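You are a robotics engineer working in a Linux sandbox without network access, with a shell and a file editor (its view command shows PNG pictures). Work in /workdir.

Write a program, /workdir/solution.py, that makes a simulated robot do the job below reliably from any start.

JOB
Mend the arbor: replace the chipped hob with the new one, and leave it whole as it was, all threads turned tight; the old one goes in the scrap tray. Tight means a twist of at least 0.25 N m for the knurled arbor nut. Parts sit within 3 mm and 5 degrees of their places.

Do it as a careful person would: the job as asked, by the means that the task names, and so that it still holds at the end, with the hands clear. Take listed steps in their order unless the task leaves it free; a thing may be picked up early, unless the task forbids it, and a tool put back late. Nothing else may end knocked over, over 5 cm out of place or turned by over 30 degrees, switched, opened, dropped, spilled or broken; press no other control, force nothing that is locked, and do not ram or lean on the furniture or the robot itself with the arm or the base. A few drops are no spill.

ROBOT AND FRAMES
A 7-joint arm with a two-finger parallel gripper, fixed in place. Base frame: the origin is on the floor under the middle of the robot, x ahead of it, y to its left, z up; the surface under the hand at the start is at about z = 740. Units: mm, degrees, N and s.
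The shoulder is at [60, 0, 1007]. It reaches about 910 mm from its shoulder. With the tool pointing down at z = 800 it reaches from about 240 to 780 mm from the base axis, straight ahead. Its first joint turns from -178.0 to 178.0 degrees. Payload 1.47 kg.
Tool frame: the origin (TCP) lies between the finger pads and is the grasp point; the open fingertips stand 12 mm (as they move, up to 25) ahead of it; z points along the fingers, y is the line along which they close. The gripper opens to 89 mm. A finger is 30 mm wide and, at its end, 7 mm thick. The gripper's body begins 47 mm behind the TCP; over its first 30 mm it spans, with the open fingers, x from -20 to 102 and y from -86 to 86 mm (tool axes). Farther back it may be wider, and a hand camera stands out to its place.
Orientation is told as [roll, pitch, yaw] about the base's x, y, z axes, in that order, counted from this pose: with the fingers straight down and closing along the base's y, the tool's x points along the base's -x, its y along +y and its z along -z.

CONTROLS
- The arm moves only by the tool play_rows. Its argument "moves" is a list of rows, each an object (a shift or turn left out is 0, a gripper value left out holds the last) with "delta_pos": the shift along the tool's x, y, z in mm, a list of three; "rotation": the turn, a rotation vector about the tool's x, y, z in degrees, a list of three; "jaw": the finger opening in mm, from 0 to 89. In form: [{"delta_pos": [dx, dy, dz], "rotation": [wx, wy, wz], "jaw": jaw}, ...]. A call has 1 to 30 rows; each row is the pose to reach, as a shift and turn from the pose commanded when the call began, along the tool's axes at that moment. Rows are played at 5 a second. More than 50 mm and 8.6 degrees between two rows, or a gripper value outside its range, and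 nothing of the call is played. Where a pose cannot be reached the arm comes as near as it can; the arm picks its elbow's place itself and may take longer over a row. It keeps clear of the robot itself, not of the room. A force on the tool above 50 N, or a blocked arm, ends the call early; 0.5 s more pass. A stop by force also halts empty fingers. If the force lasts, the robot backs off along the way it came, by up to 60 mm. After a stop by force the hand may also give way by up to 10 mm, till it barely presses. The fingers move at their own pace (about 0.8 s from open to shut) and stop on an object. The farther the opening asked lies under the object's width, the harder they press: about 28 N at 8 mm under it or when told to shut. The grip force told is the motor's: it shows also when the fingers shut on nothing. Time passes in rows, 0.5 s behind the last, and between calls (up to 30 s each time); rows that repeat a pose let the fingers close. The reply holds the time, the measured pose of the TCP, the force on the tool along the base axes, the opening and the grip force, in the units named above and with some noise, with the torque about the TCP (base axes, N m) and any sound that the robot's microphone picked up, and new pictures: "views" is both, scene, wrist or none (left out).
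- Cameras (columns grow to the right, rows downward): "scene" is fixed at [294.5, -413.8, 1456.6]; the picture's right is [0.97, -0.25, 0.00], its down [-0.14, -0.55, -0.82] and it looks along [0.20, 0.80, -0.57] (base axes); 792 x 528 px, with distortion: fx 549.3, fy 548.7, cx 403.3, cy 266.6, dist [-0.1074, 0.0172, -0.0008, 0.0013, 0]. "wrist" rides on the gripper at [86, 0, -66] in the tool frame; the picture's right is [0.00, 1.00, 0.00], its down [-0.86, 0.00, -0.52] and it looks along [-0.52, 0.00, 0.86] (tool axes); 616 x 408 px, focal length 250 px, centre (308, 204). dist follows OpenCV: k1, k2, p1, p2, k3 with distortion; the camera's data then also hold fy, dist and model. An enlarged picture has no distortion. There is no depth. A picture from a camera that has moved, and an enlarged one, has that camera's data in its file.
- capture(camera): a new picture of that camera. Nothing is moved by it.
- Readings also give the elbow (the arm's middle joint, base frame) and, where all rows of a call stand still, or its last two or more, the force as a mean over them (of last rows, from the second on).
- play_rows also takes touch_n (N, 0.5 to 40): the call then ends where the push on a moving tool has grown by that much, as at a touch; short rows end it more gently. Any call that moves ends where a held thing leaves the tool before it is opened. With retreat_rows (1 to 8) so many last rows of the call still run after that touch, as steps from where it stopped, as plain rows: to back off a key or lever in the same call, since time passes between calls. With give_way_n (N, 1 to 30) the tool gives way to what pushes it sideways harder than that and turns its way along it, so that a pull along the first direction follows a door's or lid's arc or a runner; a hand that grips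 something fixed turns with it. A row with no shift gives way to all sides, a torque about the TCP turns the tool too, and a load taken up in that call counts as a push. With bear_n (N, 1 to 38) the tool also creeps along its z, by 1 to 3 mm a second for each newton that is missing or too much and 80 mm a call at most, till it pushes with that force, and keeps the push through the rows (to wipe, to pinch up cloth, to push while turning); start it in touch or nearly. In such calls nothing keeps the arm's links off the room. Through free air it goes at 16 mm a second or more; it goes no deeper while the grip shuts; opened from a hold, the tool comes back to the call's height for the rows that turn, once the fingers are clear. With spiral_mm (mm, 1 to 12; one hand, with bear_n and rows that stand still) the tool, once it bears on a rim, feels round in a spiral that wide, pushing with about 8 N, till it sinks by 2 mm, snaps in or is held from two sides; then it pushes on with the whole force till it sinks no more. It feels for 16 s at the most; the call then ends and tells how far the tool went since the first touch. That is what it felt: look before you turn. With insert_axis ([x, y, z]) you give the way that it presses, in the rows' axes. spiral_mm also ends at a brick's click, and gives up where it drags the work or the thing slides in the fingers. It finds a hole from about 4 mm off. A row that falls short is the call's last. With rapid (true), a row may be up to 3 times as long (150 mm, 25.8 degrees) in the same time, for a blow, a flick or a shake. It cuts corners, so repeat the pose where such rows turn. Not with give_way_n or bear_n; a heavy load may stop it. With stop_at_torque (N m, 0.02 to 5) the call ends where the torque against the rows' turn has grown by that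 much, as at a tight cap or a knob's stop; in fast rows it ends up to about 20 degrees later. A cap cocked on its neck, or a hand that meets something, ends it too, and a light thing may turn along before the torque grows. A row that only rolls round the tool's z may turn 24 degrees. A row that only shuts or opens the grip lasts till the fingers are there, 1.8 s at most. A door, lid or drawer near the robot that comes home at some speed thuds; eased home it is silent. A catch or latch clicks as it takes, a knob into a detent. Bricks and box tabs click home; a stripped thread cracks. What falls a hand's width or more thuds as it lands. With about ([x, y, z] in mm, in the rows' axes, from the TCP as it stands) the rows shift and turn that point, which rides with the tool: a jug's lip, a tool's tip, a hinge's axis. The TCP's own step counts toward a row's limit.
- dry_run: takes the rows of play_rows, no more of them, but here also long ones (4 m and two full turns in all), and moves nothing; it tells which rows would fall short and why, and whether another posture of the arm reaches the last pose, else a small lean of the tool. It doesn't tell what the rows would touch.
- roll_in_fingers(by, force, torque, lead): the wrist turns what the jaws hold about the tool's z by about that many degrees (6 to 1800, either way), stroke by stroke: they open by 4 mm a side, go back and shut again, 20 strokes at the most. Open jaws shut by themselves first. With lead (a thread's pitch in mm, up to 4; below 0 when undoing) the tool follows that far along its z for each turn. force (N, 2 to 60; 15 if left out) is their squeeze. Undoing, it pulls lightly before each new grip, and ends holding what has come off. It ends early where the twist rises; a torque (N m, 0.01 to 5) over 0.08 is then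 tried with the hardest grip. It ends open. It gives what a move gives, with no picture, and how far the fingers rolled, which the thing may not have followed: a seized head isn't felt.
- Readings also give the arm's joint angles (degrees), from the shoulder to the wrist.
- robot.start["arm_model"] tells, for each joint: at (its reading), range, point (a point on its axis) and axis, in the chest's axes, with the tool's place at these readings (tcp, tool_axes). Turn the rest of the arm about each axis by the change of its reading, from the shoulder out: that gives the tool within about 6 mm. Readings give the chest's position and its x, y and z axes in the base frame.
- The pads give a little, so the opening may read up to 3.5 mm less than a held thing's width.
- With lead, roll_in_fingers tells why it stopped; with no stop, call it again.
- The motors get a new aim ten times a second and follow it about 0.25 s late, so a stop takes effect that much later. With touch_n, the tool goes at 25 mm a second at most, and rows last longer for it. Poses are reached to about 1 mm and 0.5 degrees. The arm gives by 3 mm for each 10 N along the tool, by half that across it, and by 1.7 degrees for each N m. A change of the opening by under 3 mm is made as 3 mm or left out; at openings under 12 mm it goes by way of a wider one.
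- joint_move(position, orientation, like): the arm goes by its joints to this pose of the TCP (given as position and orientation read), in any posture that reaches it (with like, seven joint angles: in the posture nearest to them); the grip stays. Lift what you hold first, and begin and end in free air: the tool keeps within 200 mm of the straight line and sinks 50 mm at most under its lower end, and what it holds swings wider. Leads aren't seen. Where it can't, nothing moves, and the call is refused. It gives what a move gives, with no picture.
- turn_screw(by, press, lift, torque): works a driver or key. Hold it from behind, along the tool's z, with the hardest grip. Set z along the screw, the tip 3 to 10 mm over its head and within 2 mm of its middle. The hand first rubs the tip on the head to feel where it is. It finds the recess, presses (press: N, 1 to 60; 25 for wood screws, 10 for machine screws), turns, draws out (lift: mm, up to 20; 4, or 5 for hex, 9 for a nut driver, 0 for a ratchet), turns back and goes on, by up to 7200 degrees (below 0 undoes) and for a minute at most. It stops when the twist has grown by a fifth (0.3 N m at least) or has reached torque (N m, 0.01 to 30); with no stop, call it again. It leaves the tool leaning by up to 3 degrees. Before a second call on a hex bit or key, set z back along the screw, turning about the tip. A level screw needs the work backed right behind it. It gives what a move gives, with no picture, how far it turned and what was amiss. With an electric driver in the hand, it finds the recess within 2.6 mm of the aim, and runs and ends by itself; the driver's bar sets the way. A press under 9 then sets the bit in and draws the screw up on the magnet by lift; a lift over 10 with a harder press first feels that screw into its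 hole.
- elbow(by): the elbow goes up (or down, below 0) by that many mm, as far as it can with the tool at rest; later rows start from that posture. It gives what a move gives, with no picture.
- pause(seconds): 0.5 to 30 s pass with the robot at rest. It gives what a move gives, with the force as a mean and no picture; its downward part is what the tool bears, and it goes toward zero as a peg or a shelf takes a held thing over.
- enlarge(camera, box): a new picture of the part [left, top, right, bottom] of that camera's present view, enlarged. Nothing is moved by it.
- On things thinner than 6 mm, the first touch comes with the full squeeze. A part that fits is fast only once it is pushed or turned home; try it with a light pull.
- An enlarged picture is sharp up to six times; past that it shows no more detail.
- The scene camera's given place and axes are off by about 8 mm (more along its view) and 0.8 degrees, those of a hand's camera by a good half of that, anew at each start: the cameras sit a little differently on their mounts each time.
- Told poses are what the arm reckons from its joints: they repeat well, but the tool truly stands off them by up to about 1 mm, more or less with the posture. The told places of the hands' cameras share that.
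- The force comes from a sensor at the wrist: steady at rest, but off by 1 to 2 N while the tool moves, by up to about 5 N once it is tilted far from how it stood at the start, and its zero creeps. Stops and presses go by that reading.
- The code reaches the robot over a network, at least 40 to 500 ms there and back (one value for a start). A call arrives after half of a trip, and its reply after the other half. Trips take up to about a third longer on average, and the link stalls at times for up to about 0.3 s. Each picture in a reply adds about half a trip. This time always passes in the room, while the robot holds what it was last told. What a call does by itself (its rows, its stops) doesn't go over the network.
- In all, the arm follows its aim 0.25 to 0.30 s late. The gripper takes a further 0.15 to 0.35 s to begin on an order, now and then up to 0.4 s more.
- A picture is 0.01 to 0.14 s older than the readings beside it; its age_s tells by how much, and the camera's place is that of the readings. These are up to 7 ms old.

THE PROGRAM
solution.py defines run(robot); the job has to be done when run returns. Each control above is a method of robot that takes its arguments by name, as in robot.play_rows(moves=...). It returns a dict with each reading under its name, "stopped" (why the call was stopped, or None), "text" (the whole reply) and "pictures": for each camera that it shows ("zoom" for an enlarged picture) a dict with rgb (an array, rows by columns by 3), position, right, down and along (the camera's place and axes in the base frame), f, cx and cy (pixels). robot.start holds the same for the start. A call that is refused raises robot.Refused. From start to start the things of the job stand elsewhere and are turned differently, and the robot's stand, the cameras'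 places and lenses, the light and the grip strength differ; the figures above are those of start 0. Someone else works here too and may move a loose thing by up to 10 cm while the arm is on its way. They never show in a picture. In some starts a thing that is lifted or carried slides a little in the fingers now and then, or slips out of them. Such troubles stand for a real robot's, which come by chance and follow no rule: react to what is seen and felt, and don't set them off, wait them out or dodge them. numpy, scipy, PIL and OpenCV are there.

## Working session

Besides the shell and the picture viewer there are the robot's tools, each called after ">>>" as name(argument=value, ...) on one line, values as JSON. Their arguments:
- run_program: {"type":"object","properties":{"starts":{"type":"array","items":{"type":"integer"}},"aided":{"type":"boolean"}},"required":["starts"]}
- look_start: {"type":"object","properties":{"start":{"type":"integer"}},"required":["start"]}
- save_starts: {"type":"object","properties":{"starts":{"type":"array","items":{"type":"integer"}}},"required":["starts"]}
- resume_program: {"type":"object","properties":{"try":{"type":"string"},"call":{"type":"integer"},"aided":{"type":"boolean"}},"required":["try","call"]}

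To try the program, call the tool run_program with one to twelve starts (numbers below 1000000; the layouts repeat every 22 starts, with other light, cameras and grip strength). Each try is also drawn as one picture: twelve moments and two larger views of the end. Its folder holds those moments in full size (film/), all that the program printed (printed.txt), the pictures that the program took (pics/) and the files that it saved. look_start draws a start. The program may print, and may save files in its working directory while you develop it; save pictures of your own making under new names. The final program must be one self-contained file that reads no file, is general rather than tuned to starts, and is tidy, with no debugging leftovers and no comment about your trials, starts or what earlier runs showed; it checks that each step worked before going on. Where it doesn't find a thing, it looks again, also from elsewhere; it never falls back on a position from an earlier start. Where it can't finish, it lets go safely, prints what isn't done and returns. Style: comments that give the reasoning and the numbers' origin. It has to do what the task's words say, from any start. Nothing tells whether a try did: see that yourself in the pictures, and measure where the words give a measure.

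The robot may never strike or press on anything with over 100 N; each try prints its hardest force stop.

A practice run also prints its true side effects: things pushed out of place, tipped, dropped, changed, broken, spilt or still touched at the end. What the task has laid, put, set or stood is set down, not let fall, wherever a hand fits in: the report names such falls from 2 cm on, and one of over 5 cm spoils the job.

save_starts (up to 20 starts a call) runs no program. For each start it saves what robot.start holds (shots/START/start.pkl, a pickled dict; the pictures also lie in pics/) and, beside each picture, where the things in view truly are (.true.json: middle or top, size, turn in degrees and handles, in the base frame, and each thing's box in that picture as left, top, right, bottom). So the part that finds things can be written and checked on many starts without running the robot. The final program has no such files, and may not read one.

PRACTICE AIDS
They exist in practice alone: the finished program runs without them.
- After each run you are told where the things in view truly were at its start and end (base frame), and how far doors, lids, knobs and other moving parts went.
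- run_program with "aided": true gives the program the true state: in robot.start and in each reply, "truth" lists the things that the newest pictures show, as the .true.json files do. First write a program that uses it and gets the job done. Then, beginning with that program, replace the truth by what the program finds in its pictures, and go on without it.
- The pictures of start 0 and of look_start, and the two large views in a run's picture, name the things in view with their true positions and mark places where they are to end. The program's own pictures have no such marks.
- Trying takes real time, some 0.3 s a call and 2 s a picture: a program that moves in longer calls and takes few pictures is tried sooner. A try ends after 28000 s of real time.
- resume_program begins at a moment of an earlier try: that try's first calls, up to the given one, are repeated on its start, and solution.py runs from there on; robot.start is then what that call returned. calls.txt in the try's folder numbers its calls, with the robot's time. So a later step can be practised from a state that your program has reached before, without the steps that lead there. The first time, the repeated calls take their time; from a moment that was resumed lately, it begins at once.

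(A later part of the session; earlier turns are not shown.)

>>> run_program(starts=[113,130,131,132,133,134,135,136,137,138,139,140])

```text
start 113: the program ran to its end; ended at 801 s after 523 calls; force stops 0; side effects: none; picture: runs/029_start113/film.png
truly, at the start (base frame, mm): milling arbor middle [479.0, 273.0, 838.0], turned -57.0 degrees; short spacing ring middle [479.0, 273.0, 812.0], turned -147.0 degrees; hob middle [700.0, 327.0, 760.0], turned -171.0 degrees; long spacing ring middle [479.0, 273.0, 869.0], turned -147.0 degrees; running bush middle [479.0, 273.0, 895.0], turned -147.0 degrees; medium spacing ring middle [479.0, 273.0, 918.0], turned -147.0 degrees; knurled arbor nut middle [479.0, 273.0, 936.0], turned -57.0 degrees; chipped hob middle [479.0, 273.0, 838.0], turned -147.0 degrees; scrap tray top [631.0, 14.0, 744.0], turned -55.0 degrees
truly, at the end (base frame, mm): milling arbor middle [479.0, 272.0, 838.0], turned -57.0 degrees; short spacing ring middle [479.0, 272.0, 812.0], turned -148.0 degrees; hob middle [479.0, 272.0, 838.0], turned -147.0 degrees; long spacing ring middle [479.0, 273.0, 869.0], turned -146.0 degrees; running bush middle [479.0, 273.0, 895.0], turned -147.0 degrees; medium spacing ring middle [479.0, 273.0, 918.0], turned -147.0 degrees; knurled arbor nut middle [479.0, 272.0, 936.0], turned -117.0 degrees; chipped hob middle [634.0, 13.0, 764.0], turned 179.0 degrees; scrap tray top [631.0, 14.0, 744.0], turned -55.0 degrees; urethane spring middle [490.0, 124.0, 770.0], turned -106.0 degrees
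medium ring: it slipped out of the fingers; looking again
medium ring: the fingers missed it; looking again
The arbor is whole again with the new hob, and the old one is in the scrap tray.

start 130: the program ran to its end; ended at 750 s after 508 calls; force stops 0; side effects: none; picture: runs/029_start130/film.png
truly, at the start (base frame, mm): milling arbor middle [565.0, 459.0, 838.0], turned -39.0 degrees; short spacing ring middle [565.0, 459.0, 812.0], turned -129.0 degrees; hob middle [238.0, 517.0, 772.0], turned 51.0 degrees; long spacing ring middle [565.0, 459.0, 869.0], turned -129.0 degrees; running bush middle [565.0, 459.0, 895.0], turned -129.0 degrees; medium spacing ring middle [565.0, 459.0, 918.0], turned -129.0 degrees; knurled arbor nut middle [565.0, 459.0, 936.0], turned -39.0 degrees; chipped hob middle [565.0, 459.0, 838.0], turned -129.0 degrees; scrap tray top [676.0, 292.0, 744.0], turned -48.0 degrees
truly, at the end (base frame, mm): milling arbor middle [565.0, 459.0, 838.0], turned -39.0 degrees; short spacing ring middle [565.0, 459.0, 812.0], turned -129.0 degrees; hob middle [565.0, 459.0, 838.0], turned -127.0 degrees; long spacing ring middle [565.0, 459.0, 869.0], turned -128.0 degrees; running bush middle [565.0, 459.0, 895.0], turned -130.0 degrees; medium spacing ring middle [565.0, 459.0, 918.0], turned -130.0 degrees; knurled arbor nut middle [565.0, 459.0, 936.0], turned -112.0 degrees; chipped hob middle [677.0, 289.0, 764.0], turned -156.0 degrees; scrap tray top [676.0, 292.0, 744.0], turned -48.0 degrees; urethane spring middle [507.0, 243.0, 770.0], turned -59.0 degrees; scrap tray middle [676.0, 292.0, 755.0], turned -48.0 degrees
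bush: it slipped out of the fingers; looking again
chipped hob: it slipped out of the fingers; looking again
The arbor is whole again with the new hob, and the old one is in the scrap tray.

start 131: the program ran to its end; ended at 674 s after 458 calls; force stops 0; side effects: none; picture: runs/029_start131/film.png
truly, at the start (base frame, mm): milling arbor middle [344.0, 451.0, 838.0], turned -61.0 degrees; short spacing ring middle [344.0, 451.0, 812.0], turned -151.0 degrees; hob middle [177.0, 590.0, 772.0], turned 69.0 degrees; long spacing ring middle [344.0, 451.0, 869.0], turned -151.0 degrees; running bush middle [344.0, 451.0, 895.0], turned -151.0 degrees; medium spacing ring middle [344.0, 451.0, 918.0], turned -151.0 degrees; knurled arbor nut middle [344.0, 451.0, 936.0], turned -61.0 degrees; chipped hob middle [344.0, 451.0, 838.0], turned -151.0 degrees; scrap tray top [595.0, 412.0, 744.0], turned -52.0 degrees; urethane spring middle [433.0, 313.0, 770.0], turned -52.0 degrees
truly, at the end (base frame, mm): milling arbor middle [344.0, 451.0, 838.0], turned -61.0 degrees; short spacing ring middle [344.0, 451.0, 812.0], turned -151.0 degrees; hob middle [344.0, 451.0, 838.0], turned -151.0 degrees; long spacing ring middle [344.0, 451.0, 869.0], turned -151.0 degrees; running bush middle [344.0, 451.0, 895.0], turned -151.0 degrees; medium spacing ring middle [344.0, 452.0, 918.0], turned -151.0 degrees; knurled arbor nut middle [344.0, 451.0, 936.0], turned -111.0 degrees; chipped hob middle [590.0, 411.0, 764.0], turned 180.0 degrees; scrap tray top [595.0, 412.0, 744.0], turned -52.0 degrees; urethane spring middle [433.0, 313.0, 770.0], turned -52.0 degrees; arbor parts board middle [211.0, 682.0, 746.0], turned -34.0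 degrees
The arbor is whole again with the new hob, and the old one is in the scrap tray.

start 132: the program ran to its end; ended at 768 s after 460 calls; force stops 0; side effects: none; picture: runs/029_start132/film.png
truly, at the start (base frame, mm): milling arbor middle [616.0, 318.0, 838.0], turned -99.0 degrees; short spacing ring middle [616.0, 318.0, 812.0], turned 171.0 degrees; hob middle [449.0, 509.0, 772.0], turned -128.0 degrees; long spacing ring middle [616.0, 318.0, 869.0], turned 171.0 degrees; running bush middle [616.0, 318.0, 895.0], turned 171.0 degrees; medium spacing ring middle [616.0, 318.0, 918.0], turned 171.0 degrees; knurled arbor nut middle [616.0, 318.0, 936.0], turned -99.0 degrees; chipped hob middle [616.0, 318.0, 838.0], turned 171.0 degrees; scrap tray top [593.0, 90.0, 744.0], turned -67.0 degrees; urethane spring middle [425.0, 162.0, 770.0], turned -97.0 degrees
truly, at the end (base frame, mm): milling arbor middle [616.0, 318.0, 838.0], turned -99.0 degrees; short spacing ring middle [616.0, 318.0, 812.0], turned 171.0 degrees; hob middle [616.0, 318.0, 838.0], turned 172.0 degrees; long spacing ring middle [616.0, 318.0, 869.0], turned 171.0 degrees; running bush middle [616.0, 318.0, 895.0], turned 172.0 degrees; medium spacing ring middle [616.0, 318.0, 918.0], turned 171.0 degrees; knurled arbor nut middle [616.0, 318.0, 936.0], turned 161.0 degrees; chipped hob middle [593.0, 95.0, 764.0], turned 157.0 degrees; scrap tray top [593.0, 90.0, 744.0], turned -67.0 degrees; urethane spring middle [425.0, 162.0, 770.0], turned -97.0 degrees; scrap tray middle [593.0, 90.0, 755.0], turned -67.0 degrees
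The arbor is whole again with the new hob, and the old one is in the scrap tray.

start 133: the program ran to its end; ended at 772 s after 458 calls; force stops 0; side effects: none; picture: runs/029_start133/film.png
truly, at the start (base frame, mm): milling arbor middle [617.0, -236.0, 838.0], turned -81.0 degrees; short spacing ring middle [618.0, -236.0, 812.0], turned -171.0 degrees; hob middle [629.0, -46.0, 772.0], turned -33.0 degrees; long spacing ring middle [618.0, -236.0, 869.0], turned -171.0 degrees; running bush middle [617.0, -236.0, 895.0], turned -171.0 degrees; medium spacing ring middle [618.0, -236.0, 918.0], turned -171.0 degrees; knurled arbor nut middle [617.0, -236.0, 936.0], turned -81.0 degrees; chipped hob middle [617.0, -236.0, 838.0], turned -171.0 degrees; scrap tray top [563.0, -451.0, 744.0], turned -104.0 degrees
truly, at the end (base frame, mm): milling arbor middle [617.0, -236.0, 838.0], turned -81.0 degrees; short spacing ring middle [618.0, -236.0, 812.0], turned -171.0 degrees; hob middle [617.0, -236.0, 838.0], turned -171.0 degrees; long spacing ring middle [617.0, -236.0, 869.0], turned -170.0 degrees; running bush middle [618.0, -236.0, 895.0], turned -171.0 degrees; medium spacing ring middle [617.0, -236.0, 918.0], turned -171.0 degrees; knurled arbor nut middle [617.0, -236.0, 936.0], turned 156.0 degrees; chipped hob middle [564.0, -446.0, 764.0], turned 175.0 degrees; scrap tray top [563.0, -451.0, 744.0], turned -104.0 degrees; urethane spring middle [414.0, -342.0, 770.0], turned -110.0 degrees; arbor parts board middle [637.0, 21.0, 746.0], turned -100.0 degrees; scrap tray middle [563.0, -451.0, 755.0], turned -104.0 degrees; arbor leaflet middle [883.0, -225.0, 873.0], turned -98.0 degrees
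The arbor is whole again with the new hob, and the old one is in the scrap tray.

start 134: the program ran to its end; ended at 3827 s after 2636 calls; force stops 0; side effects: none; picture: runs/029_start134/film.png
truly, at the start (base frame, mm): milling arbor middle [378.0, -574.0, 838.0], turned -140.0 degrees; short spacing ring middle [379.0, -575.0, 812.0], turned 130.0 degrees; hob middle [308.0, -418.0, 760.0], turned -166.0 degrees; long spacing ring middle [379.0, -575.0, 869.0], turned 130.0 degrees; running bush middle [379.0, -575.0, 895.0], turned 130.0 degrees; medium spacing ring middle [379.0, -575.0, 918.0], turned 130.0 degrees; knurled arbor nut middle [378.0, -574.0, 936.0], turned -140.0 degrees; chipped hob middle [378.0, -574.0, 838.0], turned 130.0 degrees; scrap tray top [241.0, -726.0, 744.0], turned -150.0 degrees
truly, at the end (base frame, mm): milling arbor middle [378.0, -574.0, 838.0], turned -140.0 degrees; short spacing ring middle [378.0, -575.0, 812.0], turned 130.0 degrees; hob middle [379.0, -574.0, 838.0], turned 130.0 degrees; long spacing ring middle [645.0, -417.0, 758.0], turned -137.0 degrees; running bush middle [671.0, -184.0, 755.0], turned -174.0 degrees; medium spacing ring middle [88.0, -636.0, 748.0], turned 101.0 degrees; knurled arbor nut middle [195.0, -608.0, 750.0], turned 148.0 degrees; chipped hob middle [244.0, -725.0, 764.0], turned 102.0 degrees; scrap tray top [241.0, -726.0, 744.0], turned -150.0 degrees; arbor parts board middle [534.0, -310.0, 746.0], turned -140.0 degrees
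new hob: it sticks on its way down the shaft; looking again
long ring: it slipped out of the fingers; looking again
long ring: it slipped out of the fingers; looking again
long ring: the arm fell short; looking again
long ring: the arm fell short; looking again
long ring: the arm fell short; looking again
long ring: the arm fell short; looking again
long ring: the arm fell short; looking again
long ring: the arm fell short; looking again
long ring: the arm fell short; looking again
long ring: the arm fell short; looking again
long ring: the arm fell short; looking again
long ring: the arm fell short; looking again
long ring: the arm fell short; looking again
long ring: the arm fell short; looking again
Stopped: the long ring would not go where it belongs.
Not done: refit the long ring, refit the bush, refit the medium ring, refit the nut

start 135: the program ran to its end; ended at 819 s after 532 calls; force stops 1, the hardest at 50 N; side effects: none; picture: runs/029_start135/film.png
truly, at the start (base frame, mm): milling arbor middle [479.0, 273.0, 838.0], turned -57.0 degrees; short spacing ring middle [479.0, 273.0, 812.0], turned -147.0 degrees; hob middle [700.0, 327.0, 760.0], turned -171.0 degrees; long spacing ring middle [479.0, 273.0, 869.0], turned -147.0 degrees; running bush middle [479.0, 273.0, 895.0], turned -147.0 degrees; medium spacing ring middle [479.0, 273.0, 918.0], turned -147.0 degrees; knurled arbor nut middle [479.0, 273.0, 936.0], turned -57.0 degrees; chipped hob middle [479.0, 273.0, 838.0], turned -147.0 degrees; scrap tray top [631.0, 14.0, 744.0], turned -55.0 degrees
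truly, at the end (base frame, mm): milling arbor middle [479.0, 273.0, 838.0], turned -57.0 degrees; short spacing ring middle [479.0, 273.0, 812.0], turned -147.0 degrees; hob middle [479.0, 272.0, 838.0], turned -147.0 degrees; long spacing ring middle [479.0, 273.0, 869.0], turned -147.0 degrees; running bush middle [479.0, 273.0, 895.0], turned -147.0 degrees; medium spacing ring middle [479.0, 273.0, 918.0], turned -148.0 degrees; knurled arbor nut middle [479.0, 273.0, 936.0], turned -88.0 degrees; chipped hob middle [627.0, 18.0, 764.0], turned -180.0 degrees; scrap tray top [631.0, 14.0, 744.0], turned -55.0 degrees; urethane spring middle [476.0, 128.0, 770.0], turned -102.0 degrees
nut: it slipped out of the fingers; looking again
long ring: the arm was stopped (stopped in row 11: the force on the tool passed its limit at 50 N (the readings are from after the stop); the commanded pose is now the measured one); looking again
long ring: it sticks on its way down the shaft; looking again
The arbor is whole again with the new hob, and the old one is in the scrap tray.

start 136: the program ran to its end; ended at 827 s after 557 calls; force stops 0; side effects: none; picture: runs/029_start136/film.png
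truly, at the start (base frame, mm): milling arbor middle [696.0, -94.0, 838.0], turned -135.0 degrees; short spacing ring middle [696.0, -94.0, 812.0], turned 135.0 degrees; hob middle [650.0, 108.0, 772.0], turned 87.0 degrees; long spacing ring middle [696.0, -94.0, 869.0], turned 135.0 degrees; running bush middle [696.0, -94.0, 895.0], turned 135.0 degrees; medium spacing ring middle [696.0, -94.0, 918.0], turned 135.0 degrees; knurled arbor nut middle [696.0, -94.0, 936.0], turned -135.0 degrees; chipped hob middle [696.0, -94.0, 838.0], turned 135.0 degrees; scrap tray top [664.0, -322.0, 744.0], turned -96.0 degrees
truly, at the end (base frame, mm): milling arbor middle [696.0, -94.0, 838.0], turned -135.0 degrees; short spacing ring middle [696.0, -94.0, 812.0], turned 135.0 degrees; hob middle [696.0, -94.0, 838.0], turned 135.0 degrees; long spacing ring middle [696.0, -94.0, 869.0], turned 134.0 degrees; running bush middle [696.0, -94.0, 895.0], turned 136.0 degrees; medium spacing ring middle [696.0, -95.0, 918.0], turned 135.0 degrees; knurled arbor nut middle [696.0, -94.0, 936.0], turned -30.0 degrees; chipped hob middle [666.0, -319.0, 764.0], turned 114.0 degrees; scrap tray top [664.0, -322.0, 744.0], turned -96.0 degrees; urethane spring middle [522.0, -216.0, 770.0], turned -104.0 degrees; arbor parts board middle [680.0, 163.0, 746.0], turned -100.0 degrees
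nut: it slipped out of the fingers; looking again
bush: it slipped out of the fingers; looking again
The arbor is whole again with the new hob, and the old one is in the scrap tray.

start 137: the program ran to its end; ended at 621 s after 432 calls; force stops 0; side effects: none; picture: runs/029_start137/film.png
truly, at the start (base frame, mm): milling arbor middle [660.0, -98.0, 838.0], turned -105.0 degrees; short spacing ring middle [660.0, -98.0, 812.0], turned 165.0 degrees; hob middle [729.0, 100.0, 772.0], turned 147.0 degrees; long spacing ring middle [660.0, -98.0, 869.0], turned 165.0 degrees; running bush middle [660.0, -98.0, 895.0], turned 165.0 degrees; medium spacing ring middle [660.0, -98.0, 918.0], turned 165.0 degrees; knurled arbor nut middle [660.0, -98.0, 936.0], turned -105.0 degrees; chipped hob middle [660.0, -98.0, 838.0], turned 165.0 degrees; scrap tray top [780.0, -340.0, 744.0], turned -83.0 degrees
truly, at the end (base frame, mm): milling arbor middle [660.0, -98.0, 838.0], turned -105.0 degrees; short spacing ring middle [660.0, -98.0, 812.0], turned 164.0 degrees; hob middle [660.0, -98.0, 838.0], turned 166.0 degrees; long spacing ring middle [660.0, -98.0, 869.0], turned 166.0 degrees; running bush middle [660.0, -98.0, 895.0], turned 166.0 degrees; medium spacing ring middle [660.0, -98.0, 918.0], turned 165.0 degrees; knurled arbor nut middle [660.0, -98.0, 936.0], turned -165.0 degrees; chipped hob middle [779.0, -336.0, 764.0], turned 156.0 degrees; scrap tray top [780.0, -340.0, 744.0], turned -83.0 degrees; urethane spring middle [597.0, -239.0, 770.0], turned -100.0 degrees
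The arbor is whole again with the new hob, and the old one is in the scrap tray.

start 138: the program ran to its end; ended at 862 s after 470 calls; force stops 0; side effects: none; picture: runs/029_start138/film.png
truly, at the start (base frame, mm): milling arbor middle [533.0, 406.0, 838.0], turned -21.0 degrees; short spacing ring middle [533.0, 406.0, 812.0], turned -111.0 degrees; hob middle [234.0, 444.0, 760.0], turned 40.0 degrees; long spacing ring middle [533.0, 406.0, 869.0], turned -111.0 degrees; running bush middle [533.0, 406.0, 895.0], turned -111.0 degrees; medium spacing ring middle [533.0, 406.0, 918.0], turned -111.0 degrees; knurled arbor nut middle [533.0, 406.0, 936.0], turned -21.0 degrees; chipped hob middle [533.0, 406.0, 838.0], turned -111.0 degrees; scrap tray top [669.0, 225.0, 744.0], turned -55.0 degrees
truly, at the end (base frame, mm): milling arbor middle [533.0, 406.0, 838.0], turned -21.0 degrees; short spacing ring middle [533.0, 406.0, 812.0], turned -111.0 degrees; hob middle [533.0, 406.0, 838.0], turned -111.0 degrees; long spacing ring middle [533.0, 406.0, 869.0], turned -111.0 degrees; running bush middle [533.0, 406.0, 895.0], turned -111.0 degrees; medium spacing ring middle [533.0, 406.0, 918.0], turned -112.0 degrees; knurled arbor nut middle [533.0, 406.0, 936.0], turned -84.0 degrees; chipped hob middle [669.0, 230.0, 764.0], turned -121.0 degrees; scrap tray top [669.0, 225.0, 744.0], turned -55.0 degrees; urethane spring middle [480.0, 198.0, 770.0], turned -64.0 degrees; arbor parts board middle [347.0, 610.0, 746.0], turned -67.0 degrees; scrap tray middle [669.0, 225.0, 755.0], turned -55.0 degrees
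nut: the fingers missed it; looking again
The arbor is whole again with the new hob, and the old one is in the scrap tray.

start 139: the program ran to its end; ended at 694 s after 490 calls; force stops 0; side effects: none; picture: runs/029_start139/film.png
truly, at the start (base frame, mm): milling arbor middle [398.0, 374.0, 838.0], turned -70.0 degrees; short spacing ring middle [398.0, 374.0, 812.0], turned -160.0 degrees; hob middle [367.0, 600.0, 772.0], turned 113.0 degrees; long spacing ring middle [398.0, 374.0, 869.0], turned -160.0 degrees; running bush middle [398.0, 374.0, 895.0], turned -160.0 degrees; medium spacing ring middle [398.0, 374.0, 918.0], turned -160.0 degrees; knurled arbor nut middle [398.0, 374.0, 936.0], turned -70.0 degrees; chipped hob middle [398.0, 374.0, 838.0], turned -160.0 degrees; scrap tray top [681.0, 363.0, 744.0], turned -32.0 degrees
truly, at the end (base frame, mm): milling arbor middle [398.0, 374.0, 838.0], turned -70.0 degrees; short spacing ring middle [398.0, 374.0, 812.0], turned -160.0 degrees; hob middle [398.0, 374.0, 838.0], turned -161.0 degrees; long spacing ring middle [398.0, 374.0, 869.0], turned -160.0 degrees; running bush middle [398.0, 374.0, 895.0], turned -160.0 degrees; medium spacing ring middle [398.0, 374.0, 918.0], turned -160.0 degrees; knurled arbor nut middle [398.0, 374.0, 936.0], turned -139.0 degrees; chipped hob middle [672.0, 368.0, 764.0], turned 175.0 degrees; scrap tray top [681.0, 363.0, 744.0], turned -32.0 degrees; urethane spring middle [494.0, 252.0, 770.0], turned -58.0 degrees; arbor parts board middle [333.0, 643.0, 746.0], turned -43.0 degrees
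The arbor is whole again with the new hob, and the old one is in the scrap tray.

start 140: the program ran to its end; ended at 654 s after 461 calls; force stops 0; side effects: none; picture: runs/029_start140/film.png
truly, at the start (base frame, mm): milling arbor middle [631.0, 274.0, 838.0], turned -79.0 degrees; short spacing ring middle [631.0, 274.0, 812.0], turned -169.0 degrees; hob middle [488.0, 474.0, 772.0], turned -167.0 degrees; long spacing ring middle [631.0, 274.0, 869.0], turned -169.0 degrees; running bush middle [631.0, 274.0, 895.0], turned -169.0 degrees; medium spacing ring middle [631.0, 274.0, 918.0], turned -169.0 degrees; knurled arbor nut middle [631.0, 274.0, 936.0], turned -79.0 degrees; chipped hob middle [631.0, 274.0, 838.0], turned -169.0 degrees; scrap tray top [652.0, 74.0, 744.0], turned -91.0 degrees; urethane spring middle [475.0, 123.0, 770.0], turned -97.0 degrees
truly, at the end (base frame, mm): milling arbor middle [631.0, 274.0, 838.0], turned -79.0 degrees; short spacing ring middle [631.0, 274.0, 812.0], turned -169.0 degrees; hob middle [631.0, 273.0, 838.0], turned -169.0 degrees; long spacing ring middle [631.0, 274.0, 869.0], turned -168.0 degrees; running bush middle [631.0, 274.0, 895.0], turned -169.0 degrees; medium spacing ring middle [632.0, 274.0, 918.0], turned -169.0 degrees; knurled arbor nut middle [631.0, 274.0, 936.0], turned -149.0 degrees; chipped hob middle [653.0, 77.0, 764.0], turned -175.0 degrees; scrap tray top [652.0, 74.0, 744.0], turned -91.0 degrees; urethane spring middle [475.0, 123.0, 770.0], turned -97.0 degrees; scrap tray middle [652.0, 74.0, 755.0], turned -91.0 degrees
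The arbor is whole again with the new hob, and the old one is in the scrap tray.
```

```bash
cd /workdir; f=runs/029_start134/log.txt; n=$(grep -n "== refit long ring" $f | head -1 | cut -d: -f1); tail -n +$n $f | grep -E "^(\*|!!|==)" | cut -c1-150 | head -50; n=$(grep -n "arm fell short" $f | sed -n 2p | cut -d: -f1); sed -n "$((n-14)),$((n+3))p" $f | grep -v refine | cut -c1-220
```

```text
== refit long ring call 267
* inspect long ring [ 612.5 -125.5  762.1] truth None
* grip long ring [array([-12.8, 565.8, 776. ,  -0. ,   0. ,  11.8]), array([-61. , 657.3, 979.5,   0. ,  -0. ,  -1.1])] 0.1
!! heard thud
!! long ring: it slipped out of the fingers; looking again
== free_hand long ring call 290
== refit long ring call 293
* inspect long ring [ 508.3 -346.5  762. ] truth None
* inspect long ring [ 518.8 -324.   768. ] truth None
* grip long ring [array([-35.4, 559.8, 787.3,  -0. ,   0. , -56.7]), array([-61. , 657.3, 979.5,   0. ,  -0. ,  54.9])] 3.8
!! heard thud
!! long ring: it slipped out of the fingers; looking again
== free_hand long ring call 318
== refit long ring call 321
* inspect long ring [ 402.7 -450.8  762. ] truth None
* inspect long ring [ 464.2 -564.8  768. ] truth None
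* inspect long ring [ 125.2 -567.8  768. ] truth None
* inspect long ring [ 416.2 -573.8  768. ] truth None
* inspect long ring [428.2 -71.3 768. ] truth None
* inspect long ring [ 244. -720.  768.] truth None
* lying long ring [ 244. -720.  768.] truth None None
* inspect long ring [ 400. -484.  768.] truth None
* lying long ring [ 400. -484.  768.] truth None None
* arbor [ 378.8 -574.9  936. ] 129.9 []
* inspect long ring [ 378.8 -574.9  936. ] truth None
* on_arbor long ring truth None
* inspect long ring [ 644.2 -420.8  768. ] truth None
* inspect long ring [  39.7 -366.8  768. ] truth None
* inspect long ring [ 648. -416.  768.] truth None
* lying long ring [ 648. -416.  768.] truth None None
* inspect long ring [ 148. -548.  768.] truth None
* lying long ring [ 148. -548.  768.] truth None None
!! long ring: the arm fell short; looking again
== free_hand long ring call 530
== refit long ring call 533
* inspect long ring [ 402.7 -450.8  762. ] truth None
* inspect long ring [ 122.2 -566.3  768. ] truth None
* inspect long ring [ 159.7 -543.8  768. ] truth None
* inspect long ring [ 416.2 -573.8  768. ] truth None
* inspect long ring [ 465.7 -567.8  768. ] truth None
* inspect long ring [ 400. -484.  768.] truth None
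* lying long ring [ 400. -484.  768.] truth None None
* inspect long ring [ 648. -416.  768.] truth None
* lying long ring [ 648. -416.  768.] truth None None
* arbor [ 378.8 -574.8  936. ] 129.9 []
* inspect long ring [ 378.8 -574.8  936. ] truth None
* on_arbor long ring truth None
* inspect long ring [ 644.2 -420.8  768. ] truth None
* inspect long ring [ 204.7 -599.3  768. ] truth None
* inspect long ring [ 148. -548.  768.] truth None
    fit_from_two_sides [ 204.  -611.8  741.2] lean68.1 yaw-15.7 0.39
    fit_from_two_sides [ 209.5 -608.1  749.8] lean71.3 yaw11.3 0.35
* lying long ring [ 196. -600.  768.] truth None None
  .721 elbowfly<travel<look_from  p[ 222.9 -556.4  876.7] F[0.2 0.2 0. ] T[-0.04, -0.01, -0.01] 55.6 j[-87, 23, 17, 103, -17, 50, -118] t1071 
  .722 fly<travel<look_from  p[ 167.7 -496.5 1098.7] F[-0.1  0.4  0.3] T[-0.05, -0.04, 0.0] 55.6 j[-90, -10, 11, 112, 2, 57, -1] t1075 
  .723 capture pic238
  .724 fly<travel<look_from  p[ 276.4 -194.8  991.5] F[-0.4  0.   0.4] T[-0.01, -0.06, 0.01] 55.6 j[-77, -64, 28, 159, 34, 64, -29] t1080 
  .725 elbowfly<travel<look_from  p[ 276.4 -195.   991.8] F[-0.3  0.3  0.2] T[-0.06, -0.06, -0.02] 55.6 j[-77, -64, 28, 159, 34, 64, -29] t1080 
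  .726 fly<travel<look_from  p[ 276.7 -194.5  881.1] F[0.  0.3 0.1] T[-0.05, -0.02, -0.02] 55.6 j[-75, -56, 42, 172, 53, 44, -35] t1082 
!! long ring: the arm fell short; looking again
== free_hand long ring call 726
  .727 set_jaws<free_hand<mend  p[ 276.7 -194.6  881.2] F[-0.1  0.3  0.3] T[-0.03, -0.04, -0.01] 55.6 j[-75, -56, 42, 172, 53, 44, -35] t1083 
  .728 straighten<free_hand<mend  p[ 276.4 -194.8 1080. ] F[-0.2  0.3  0.2] T[-0.05, -0.07, -0.02] 55.6 j[-84, -62, 23, 144, 30, 77, -29] t1085 
```

```bash
cd /workdir; f=runs/029_start135/log.txt; n=$(grep -n "arm was stopped" $f | head -1 | cut -d: -f1); sed -n "$((n-32)),$((n+45))p" $f | grep -v "    refine" | cut -c1-200; f=runs/029_start138/log.txt; n=$(grep -n "fingers missed" $f | head -1 | cut -d: -f1); sed -n "$((n-8)),$((n+4))p" $f | grep -v "    refine" | cut -c1-200
```

```text
  .324 enlarge pic69
  .325 fly<travel<look_from  p[375.3 327.3 992.3] F[0.5 0.  1.3] T[-0.05, 0.11, 0.02] 72.8 j[59, -17, -12, 137, -5, 40, 4] t508 
  .326 fly<travel<look_from  p[486.8 155.3 992.2] F[0.4 0.  0.7] T[-0.02, 0.08, 0.01] 72.8 j[42, -18, -21, 137, -10, 40, 8] t510 
  .327 elbowfly<travel<look_from  p[486.5 156.  992.3] F[ 0.4 -0.1  0.9] T[0.0, 0.1, 0.01] 72.8 j[42, -18, -21, 137, -10, 40, 8] t511 
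  .328 fly<travel<look_from  p[486.  156.2 969.5] F[ 0.5 -0.4  1.3] T[0.03, 0.11, 0.03] 72.8 j[42, -17, -21, 139, -10, 36, 8] t512 
  .329 enlarge pic70
* on_arbor new hob truth None
== refit long ring call 329
  .330 elbowfly<travel<look_from  p[486.1 156.4 969.8] F[ 0.5 -0.1  1.1] T[0.0, 0.11, 0.02] 72.8 j[42, -17, -21, 139, -10, 36, 8] t513 
  .331 fly<travel<look_from  p[551.7  65.1 843.1] F[0.3 0.4 1. ] T[-0.05, 0.1, 0.0] 72.8 j[37, 7, -28, 139, 11, 13, -8] t515 
  .332 enlarge pic71
  .333 capture pic72
  .334 fly<travel<look_from  p[535.3 135.9 844.4] F[ 0.7 -0.1  1.1] T[0.0, 0.15, 0.02] 72.8 j[41, 7, -24, 140, 8, 13, -6] t517 
  .335 enlarge pic73
  .336 capture pic74
    fit_from_two_sides [595.8 131.6 761.8] lean0.4 yaw-0.0 0.82
    find_notch [595.8 131.6 761.8] lean0.0 yaw-168.0 0.83
    fitness 0.03
    fitness -0.03
    fitness 0.78
* inspect long ring [596.  132.  761.8] truth None
* grip long ring [array([ 13.8, 551.7, 775.5,   0. ,   0. ,   2.2]), array([ 33.1, 499.6, 979.5,   0. ,  -0. ,   4.1])] 0.0
  .337 set_jaws<reach<pick  p[535.4 135.5 844.5] F[ 0.5 -0.1  0.9] T[0.01, 0.1, 0.02] 57.6 j[41, 6, -24, 140, 8, 13, -6] t519 
  .338 fly<travel<reach  p[595.9 131.8 844.9] F[0.2 0.2 0.7] T[-0.03, 0.02, 0.0] 57.6 j[37, 26, -26, 106, 14, 51, -11] t521 
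  .339 elbowfly<travel<reach  p[595.9 131.8 845.1] F[0.3 0.2 0.7] T[-0.03, 0.04, 0.0] 57.6 j[37, 25, -26, 106, 14, 51, -11] t522 
  .340 fly<travel<reach  p[595.7 131.9 830. ] F[ 0.5 -0.1  0.6] T[0.02, 0.07, 0.0] 57.6 j[36, 27, -25, 107, 15, 49, -12] t523 
  .341 move<settle<reach  p[595.8 131.9 830.2] F[ 0.5 -0.1  0.7] T[0.02, 0.06, 0.0] 57.6 j[36, 27, -25, 107, 15, 49, -12] t524 
  .342 feel<reach<pick touch=3 p[595.8 131.  783.1] F[0.  0.3 1.5] T[0.01, 0.03, 0.0] 57.6 j[35, 32, -23, 108, 17, 43, -13] t527 @ 11: the force on the tool passed its limit at 50 N (the readings are 
!! long ring: the arm was stopped (stopped in row 11: the force on the tool passed its limit at 50 N (the readings are from after the stop); the commanded pose is now the measured one); looking again
== free_hand long ring call 342
  .343 set_jaws<free_hand<mend  p[595.9 130.8 783.2] F[0.3 0.1 1. ] T[0.02, 0.05, 0.0] 57.6 j[35, 32, -23, 108, 17, 43, -14] t528 
  .344 straighten<free_hand<mend  p[ 596.2  131.3 1079.4] F[ 0.6 -0.2  0.3] T[0.02, 0.08, 0.0] 57.6 j[34, 16, -26, 78, 7, 86, -6] t530 
  .345 joint_movestraighten<free_hand<mend  p[ 526.1  114.6 1079.9] F[0.6 0.3 1. ] T[-0.04, 0.08, 0.0] 57.6 j[20, 0, -6, 98, 0, 81, 0] t532 
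== refit long ring call 345
  .346 fly<travel<look_from  p[552.2  65.7 844.1] F[0.4 0.1 1.2] T[-0.02, 0.11, 0.0] 57.6 j[16, 6, -8, 139, 3, 14, -2] t534 
  .347 enlarge pic75
  .348 capture pic76
  .349 fly<travel<look_from  p[535.1 135.2 844.4] F[ 0.3 -0.1  1. ] T[0.0, 0.08, 0.01] 57.6 j[20, 6, -4, 140, 1, 13, 0] t536 
  .350 enlarge pic77
  .351 capture pic78
    fit_from_two_sides [595.6 131.7 761.5] lean0.4 yaw-0.0 0.73
    find_notch [595.6 131.7 761.5] lean0.0 yaw-168.1 0.78
    fitness 0.01
    fitness -0.05
    fitness 0.75
* inspect long ring [595.8 131.6 762. ] truth None
* grip long ring [array([ 13.8, 551.6, 775.5,   0. ,   0. , -77.9]), array([ 33.1, 499.6, 979.5,   0. ,  -0. , -75.9])] 3.7
  .352 set_jaws<reach<pick  p[535.2 135.1 844.4] F[ 0.4 -0.1  1. ] T[0.01, 0.08, 0.01] 57.6 j[20, 6, -4, 140, 1, 13, 0] t538 
  .353 fly<travel<reach  p[595.3 132.1 844.7] F[ 0.6 -0.1  0.6] T[0.01, 0.07, 0.0] 57.6 j[23, 23, -10, 107, 5, 49, 73] t542 
  .354 fly<travel<reach  p[595.9 131.6 829.9] F[ 0.8 -0.1  0.8] T[0.01, 0.11, 0.0] 57.6 j[23, 25, -10, 107, 6, 47, 73] t543 
  .355 move<settle<reach  p[595.8 131.8 829.8] F[0.6 0.1 0.6] T[-0.01, 0.08, 0.0] 57.6 j[23, 25, -10, 107, 5, 47, 74] t544 
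  .356 feel<reach<pick touch=3 p[595.7 131.6 775.6] F[0.5 0.2 0.8] T[-0.03, 0.07, 0.0] 57.6 j[22, 30, -9, 108, 7, 40, 73] t547 
  .357 move<settle<reach  p[595.8 131.6 775.8] F[0.5 0.1 0.8] T[-0.02, 0.09, 0.0] 57.6 j[22, 30, -9, 109, 7, 40, 73] t548 
  .358 set_jaws<close_on<grasp  p[595.7 131.6 775.7] F[0.5 0.1 0.8] T[0.02, 0.02, 0.01] 35.2 j[22, 30, -9, 109, 7, 40, 73] t549 
  .359 fly<lift<pick  p[595.6 131.6 850.3] F[ 0.7  0.  -0.5] T[-0.01, 0.09, 0.0] 35.2 j[23, 23, -10, 106, 5, 50, 74] t551 
  .360 fly<travel<look_from  p[595.3 131.6 992.9] F[ 0.3  0.2 -0.5] T[-0.04, 0.04, 0.0] 35.2 j[23, 15, -11, 94, 2, 71, 75] t552 
  .361 fly<travel<look_from  p[405.  225.5 989.8] F[0.4 0.1 0. ] T[-0.06, 0.1, 0.01] 35.2 j[37, -25, -3, 144, -2, 41, 1] t556 
  .362 enlarge pic79
    find_notch [478.4 272.8 936. ] lean0.0 yaw-147.0 0.75
* arbor [478.4 272.8 936. ] -147.0 []
  .363 fly<travel<put_on  p[479.2 272.3 991.5] F[ 0.7 -0.3 -0.2] T[0.04, 0.1, 0.0] 35.2 j[29, 4, 4, 107, 0, 67, 76] t560 
  .364 enlarge pic80
    find_notch [479.2 272.5 977.9] lean0.0 yaw-147.8 0.65
* load long ring shift [ 0.  -0.1 -0.1] turn [-0.   0.   0.4] truth None
  .365 move<settle<put_on  p[478.1 272.7 979.1] F[ 0.2 -0.1  0.4] T[0.02, 0.02, 0.0] 35.2 j[29, 5, 4, 109, 0, 65, 76] t562 
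* grip nut [array([ 69. , 390.2, 766. ,  -0. ,   0. ,   2.6]), array([ 40.6, 623.3, 970. ,  -0. ,   0. ,   2.6])] 0.0
  .384 set_jaws<reach<pick  p[147.7 322.7 843.7] F[-0.1 -0.  -0.4] T[0.06, -0.03, 0.0] 60.1 j[72, -24, 3, 171, 4, 12, -2] t685 
  .385 fly<travel<reach  p[200.8 364.7 844.9] F[-0.7  0.1 -0.2] T[-0.01, -0.13, 0.0] 60.1 j[66, -3, 2, 143, 0, 40, -3] t686 
  .386 fly<travel<reach  p[200.9 364.4 830.1] F[-0.4  0.5 -0.3] T[-0.08, -0.07, 0.01] 60.1 j[66, -1, 2, 144, 0, 37, -3] t688 
  .387 move<settle<reach  p[199.8 364.3 830. ] F[-0.9  0.2 -0.6] T[-0.02, -0.16, 0.01] 60.1 j[66, -1, 2, 144, 0, 37, -2] t689 
  .388 feel<reach<pick touch=3 p[199.7 364.6 766.2] F[-0.5  0.  -0.1] T[0.01, -0.1, 0.01] 60.1 j[65, 8, 3, 145, -1, 25, -1] t692 
  .389 move<settle<reach  p[199.7 364.5 766.1] F[-0.5  0.1 -0.1] T[0.02, -0.11, 0.01] 60.1 j[65, 8, 3, 145, -1, 25, -1] t694 
  .390 set_jaws<close_on<grasp  p[199.6 364.5 766.1] F[-0.5  0.1 -0.1] T[-0.04, -0.12, 0.01] 28.0 j[65, 8, 3, 145, -1, 25, -1] t696 
!! nut: the fingers missed it; looking again
== free_hand nut call 390
  .391 set_jaws<free_hand<mend  p[199.7 364.5 766.1] F[-0.5  0.1 -0.1] T[-0.03, -0.09, 0.01] 58.0 j[65, 8, 3, 145, -1, 25, -1] t697 
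  .392 straighten<free_hand<mend  p[ 199.7  364.3 1079.9] F[-0.6  0.4 -0.2] T[-0.07, -0.1, 0.0] 58.0 j[66, -17, 2, 116, 0, 81, -3] t700 
  .393 joint_movestraighten<free_hand<mend  p[ 232.6  448.1 1080.3] F[-0.7  0.1 -0.4] T[-0.01, -0.12, 0.01] 58.0 j[65, 0, 3, 97, 0, 82, 0] t701 
```

```bash
cd /workdir; cat src/d_arm.py
```

```text
# ---------------------------------------------------------------- the arm

SHOULDER = np.array([60.0, 0.0, 1007.0])
PADS = np.array([0.0, 0.0, 5.0])        # middle of the pads in the tool frame
STRETCH = 638.0                         # by the arm model, the wrist gets 649 from the shoulder
SAFE = SHAFT_TOP + 56                   # with the TCP this high, hand and load clear the arbor


def bearing(point):
    return azimuth(point - SHOULDER)


def distance(point):
    return norm((point - SHOULDER) * FLAT)


def wrist(hand):
    """Where the forearm ends: 247 behind the TCP and 76 to the side of the shoulder."""
    along = hand.axes[:, 2]
    flange = hand.p - 247 * along
    outward = np.cross(np.cross(along, flange - SHOULDER), along)
    return flange - 76 * unit(outward)


def overreach(hand):
    """How far the pose has to be drawn in before the arm reaches it with ease."""
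    end = wrist(hand)
    return max(0.0, distance(end) - np.sqrt(max(STRETCH ** 2 - (end[2] - SHOULDER[2]) ** 2, 0)))


def drawn_in(hand):
    return hand.shifted(-overreach(hand) * heading(bearing(hand.p)))


def to_polar(hand):
    """Bearing, distance, height, the fingers' swing from the vertical (two numbers), and spin.

    Moving these evenly takes the hand round the robot, not through it, and since the spin
    is nearly the last joint's angle with its sign reversed, that joint stays in its range."""
    axes = yaw(-bearing(hand.p)) @ hand.axes
    normal = np.cross(-UP, axes[:, 2])
    swing = unit(normal) * np.degrees(np.arctan2(norm(normal), -axes[2, 2]))
    spin = azimuth(turn(-swing) @ axes[:, 0])
    return np.array([bearing(hand.p), distance(hand.p), hand.p[2], swing[0], swing[1], spin])


def from_polar(v):
    return Pose(at_height(SHOULDER + v[1] * heading(v[0]), v[2]), yaw(v[0]) @ turn([v[3], v[4], 0]) @ hand_axes(v[5]))


class Arm:
    """The robot's controls in terms of poses, and what the fingers hold."""

    def __init__(self, robot):
        self.robot = robot
        self.read(robot.start)
        self.aim = self.pose             # the commanded pose, from which rows are counted
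        self.rest = self.force, self.torque
        self.wide = Picture(robot.start["pictures"]["wrist"])
        self.lens = self.pose.inverse() @ self.wide.told
        self.mount = Pose([0, 0, 0])
        self.part = None
        self.held = None                 # that part's pose in the tool frame

    def read(self, reply):
        self.pose = Pose(reply["position"],
                         Rotation.from_euler("xyz", reply["orientation"], degrees=True).as_matrix() @ TOOL_DOWN)
        self.force = np.array(reply.get("mean force", reply["force"]))
        self.torque = np.array(reply["wrist_torque"])
        self.opening = reply["opening"]
        self.joints = reply["joint angles"]
        self.elbow = np.array(reply["elbow"])
        return reply.get("stopped")

    def play(self, rows, **options):
        """Play rows of (shift in base axes, turn in tool axes, opening or None).

        Returns whether a stop that the options ask for has ended the call."""
        moves = [{"delta_pos": (shift @ self.aim.axes).tolist(), "rotation": [float(angle) for angle in vector],
                  **({} if jaw is None else {"jaw": float(jaw)})} for shift, vector, jaw in rows]
        stop = self.read(self.robot.play_rows(moves=moves, **options))
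        wanted = bool(stop) and "asked" in stop
        if not stop:
            self.aim = Pose(self.aim.p + rows[-1][0], self.aim.axes @ turn(rows[-1][1]))
        elif wanted and "touch_n" in options:       # the aim stays on the rows' line, here upright
            self.aim = self.aim.at(self.pose.p[2])
        else:
            self.aim = self.pose
        self.check_load()
        if stop and not wanted:
            raise Mishap(f"the arm was stopped ({stop})")
        return wanted

    def check_load(self):
        # The pads give by 3.5 at most; empty jaws go on to 10 under the part's width.
        if self.part and self.opening < self.part.width - 5.5:
            self.part = None
            raise Mishap("it slipped out of the fingers")

    def path(self, start, goal, step):
        """Poses from start to goal, within the rows' limits of 50 mm and 8.6 degrees."""
        a, b = to_polar(start), to_polar(goal)
        a[5] = wrap(a[5] + self.joints[6]) - self.joints[6]
        if abs(wrap(b[5] - a[5])) < 30:
            b[5] = a[5] + wrap(b[5] - a[5])
        change = np.abs(b - a)
        length = norm([np.radians(change[0]) * max(a[1], b[1]), change[1], change[2]])
        angle = np.hypot(abs(b[0] + b[5] - a[0] - a[5]), norm(change[3:5])) + change[0] * max(norm(a[3:5]), norm(b[3:5])) / 57
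        count = int(max(length / step, angle / 7.7)) + 1
        return [from_polar(a + (b - a) * i / count) for i in range(1, count + 1)]

    def follow(self, poses, **options):
        # Twenty rows turn by under 180 degrees, so that their rotation vectors don't wrap.
        for i in range(0, len(poses), 20):
            rows = [(pose.p - self.aim.p, turn_vector(self.aim.axes.T @ pose.axes), None) for pose in poses[i:i + 20]]
            if self.play(rows, **options):
                return True
        return False

    def move(self, goal):
        """A short, slow move, with one more row to come to rest."""
        self.follow(self.path(self.aim, goal, 15) + [goal])

    def fly(self, goal):
        """A quick move through free air, drawn in wherever the arm is too short for it."""
        # An elbow that hangs to one side makes the first joint whirl towards its limit
        # when the upper arm passes through the vertical.
        if abs(np.cross(heading(bearing(wrist(self.pose))), self.elbow - SHOULDER)[2]) > 25:
            self.read(self.robot.elbow(by=300))
        poses = [drawn_in(pose) for pose in self.path(self.aim, goal, 38)]
        self.follow(poses + poses[-1:])
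        error = self.pose.p - self.aim.p, turn_vector(self.pose.axes @ self.aim.axes.T)
        if norm(error[0]) > 5 or norm(error[1]) > 3:
            self.aim = self.pose
            raise Mishap("the arm fell short")
        # The commanded pose is never told, so the reckoned one is kept near the readings.
        self.aim = self.aim.turned(0.3 * error[1], self.aim.p).shifted(0.3 * error[0])

    def settle(self, goal):
        """Go to a pose close by, and take out most of the millimetre that the arm misses it by."""
        self.move(goal)
        if norm(goal.p - self.pose.p) > 0.6:
            self.move(self.aim.shifted(0.7 * (goal.p - self.pose.p)))
        self.rest = self.force, self.torque

    def feel(self, z, force):
        """Go straight up or down with the TCP to height z. False if something holds it before.

        The reading is off by up to 2 N in motion, so only a repeated stop counts."""
        load = self.force
        while True:
            before = self.pose.p[2]
            if not self.follow(self.path(self.aim, self.aim.at(z), 5), touch_n=force):
                return True
            if abs(self.pose.p[2] - before) < 1.5 or norm(self.force - load) > 2 * force:
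                return False

    def ease(self):
        """Give way to side forces and torques, by about the arm's own compliance."""
        force, torque = self.force - self.rest[0], self.torque - self.rest[1]
        self.move(self.aim.turned(1.7 * torque, self.aim.p).shifted(0.25 * force * FLAT))

    def roll(self, angle, rise=0.0, step=24, first=None, last=None, **options):
        """Turn about the fingers, clockwise from above. The jaws may be set before and after."""
        count = max(int(np.ceil(abs(angle) / step)), 1)
        rows = [(UP * rise * i / count, UP * angle * i / count, None) for i in range(1, count + 1)]
        if first is not None:
            rows.insert(0, (0 * UP, 0 * UP, first))
        if last is not None:
            rows.append((UP * rise, UP * angle, last))
        return self.play(rows, **options)

    @property
    def rolled_over(self):
        """With upper arm or forearm rolled this far, the next move may run into a joint's limit."""
        return max(abs(self.joints[2]), abs(self.joints[4])) > 100

    def straighten(self):
        """Bring the arm, high over the bench, into its plain posture with no joint rolled."""
        direction = bearing(self.aim.p)
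        goal = from_polar([direction, 480, 1080, 0, 0, 0])
        if self.aim.p[2] < 1070:
            self.follow([drawn_in(pose) for pose in self.path(self.aim, self.aim.at(1080), 38)])
        angles = Rotation.from_matrix(goal.axes @ TOOL_DOWN).as_euler("xyz", degrees=True)
        try:
            stop = self.read(self.robot.joint_move(position=goal.p.tolist(), orientation=angles.tolist(),
                                                   like=[float(direction), 0, 0, 100, 0, 80, 0]))
        except self.robot.Refused:
            return self.fly(goal)
        self.aim = self.pose if stop else goal
        self.check_load()

    def set_jaws(self, opening):
        self.play([(0 * UP, 0 * UP, opening)])

    def close_on(self, part):
        # The jaws press hardest when asked for 8 or more under the width.
        self.set_jaws(part.width - 10)
        if not -4 < self.opening - part.width < 5:          # a hob's teeth stand 3 over its flats
            raise Mishap("the fingers missed it")

    def grasp(self, part, pose):
        self.close_on(part)
        self.part, self.held = part, self.pose.inverse() @ pose
        self.held.p[1] = 0               # the jaws centre it

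    def release(self):
        part, self.part = self.part, None
        self.set_jaws(part.width + 20)

    @property
    def load(self):
        return self.pose @ self.held

    @property
    def underside(self):
        return (self.load @ [0, 0, -self.part.height])[2]

    def capture(self):
        return Picture(self.robot.capture(camera="wrist")["pictures"]["wrist"], self.mount)

    def zoom(self, point, radius):
        """An enlarged picture of a ball of that radius."""
        local = (self.pose @ self.lens @ self.mount).inverse() @ point
        middle = np.clip(self.wide.centre + self.wide.focal * local[:2] / local[2], 0, self.wide.size)
        half = self.wide.focal * radius / local[2] * self.wide.size / self.wide.size[1]
        box = np.r_[np.maximum(middle - half, 0), np.minimum(middle + half, self.wide.size)]
        return Picture(self.robot.enlarge(camera="wrist", box=[int(edge) for edge in box])["pictures"]["zoom"], self.mount)

    def measure_load(self):
        """See how the part sits in the fingers by now."""
        expected = self.load
        picture = self.zoom(expected @ [0, 0, -self.part.height / 4], 40)
        pose, share = fit_in_fingers(picture, self.part, self.pose, expected)
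        if share < 0.55:
            return                       # no clear sight: the guarded moves have to tell
        # The camera is good to 1 mm and 1 degree here, no better than an undisturbed grip.
        if norm(turn_vector(pose.axes @ expected.axes.T)) < 2:
            pose = Pose(pose.p, expected.axes)
        if norm(pose.p - expected.p) < 1.2:
            pose = pose.shifted((expected.p - pose.p) / 2)
        if self.part.keyed:
            turned, score = find_notch([picture], KEYWAY, pose, within=25)
            if score > 0.35:             # the keyway is read to 3 degrees
                twist = turn_vector(turned.axes @ pose.axes.T)
                pose = turned if norm(twist) > 4 else pose.turned(twist / 2, pose.p)
        self.held = self.pose.inverse() @ pose
```

```bash
cd /workdir; f=runs/029_start134/log.txt; n=$(grep -n "lying long ring \[ 648" $f | head -1 | cut -d: -f1); sed -n "$((n-110)),$((n))p" $f | grep -v "    refine" | grep -v "fly" | cut -c1-150; tail -c 1500 runs/029_start134/printed.txt | head -3; ls runs/029_start134; f=runs/029_start138/log.txt;  n=$(grep -n "fingers missed" $f | head -1 | cut -d: -f1); tail -n +$((n-20)) $f | grep -E "^\* (insp|lying)"
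```

```text
    fit_from_two_sides [ 378.4 -574.5  928.3] lean1.3 yaw-0.0 0.30
    fit_from_two_sides [ 379.1 -575.5  929.8] lean21.0 yaw1.6 0.39
* inspect long ring [ 378.8 -574.9  936. ] truth None
* on_arbor long ring truth None
  .446 capture pic118
  .451 enlarge pic119
  .452 capture pic120
  .455 enlarge pic121
  .456 capture pic122
    fit_from_two_sides [ 642.7 -419.5  771.6] lean1.1 yaw0.0 0.22
    fit_from_two_sides [ 649.  -413.7  768.8] lean34.1 yaw-5.4 0.26
* inspect long ring [ 644.2 -420.8  768. ] truth None
  .463 enlarge pic123
  .464 capture pic124
  .466 enlarge pic125
  .467 capture pic126
    fit_from_two_sides [  36.4 -350.1  779.9] lean0.9 yaw0.0 0.06
    fit_from_two_sides [  19.9 -366.8  786.4] lean36.6 yaw5.6 0.06
* inspect long ring [  39.7 -366.8  768. ] truth None
  .472 capture pic127
  .475 enlarge pic128
  .476 capture pic129
  .479 enlarge pic130
  .480 capture pic131
    fit_from_two_sides [ 643.2 -419.3  774.6] lean0.9 yaw0.0 0.22
    fit_from_two_sides [ 647.6 -415.5  770. ] lean24.0 yaw-2.2 0.23
* inspect long ring [ 648. -416.  768.] truth None
  .482 enlarge pic132
  .486 enlarge pic133
  .488 enlarge pic134
  .490 enlarge pic135
  .492 enlarge pic136
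  .494 enlarge pic137
  .496 enlarge pic138
    fit_from_two_sides [ 634.4 -427.9  766.7] lean68.1 yaw-129.8 0.26
    fit_from_two_sides [ 636.1 -426.6  762.4] lean69.5 yaw-126.8 0.23
    fit_from_two_sides [ 641.8 -405.3  739.1] lean90.0 yaw-45.8 0.16
    fit_from_two_sides [ 640.3 -434.3  770.4] lean89.8 yaw11.2 0.02
    fit_from_two_sides [ 649.8 -415.3  765.9] lean69.7 yaw56.2 0.22
    fit_from_two_sides [ 652.8 -410.3  770.4] lean52.3 yaw59.2 0.24
* lying long ring [ 648. -416.  768.] truth None None
new hob: it sticks on its way down the shaft; looking again
long ring: it slipped out of the fingers; looking again
long ring: it slipped out of the fingers; looking again
calls.txt
film
film.png
log.txt
pics
printed.txt
solution.py
* inspect nut [199.8 364.5 759.4] truth None
* inspect nut [199.6 364.5 760. ] truth None
* inspect nut [166.6 432.  766. ] truth None
* inspect nut [533.1 405.6 953.1] truth None
* inspect nut [533.  405.9 946. ] truth None
```

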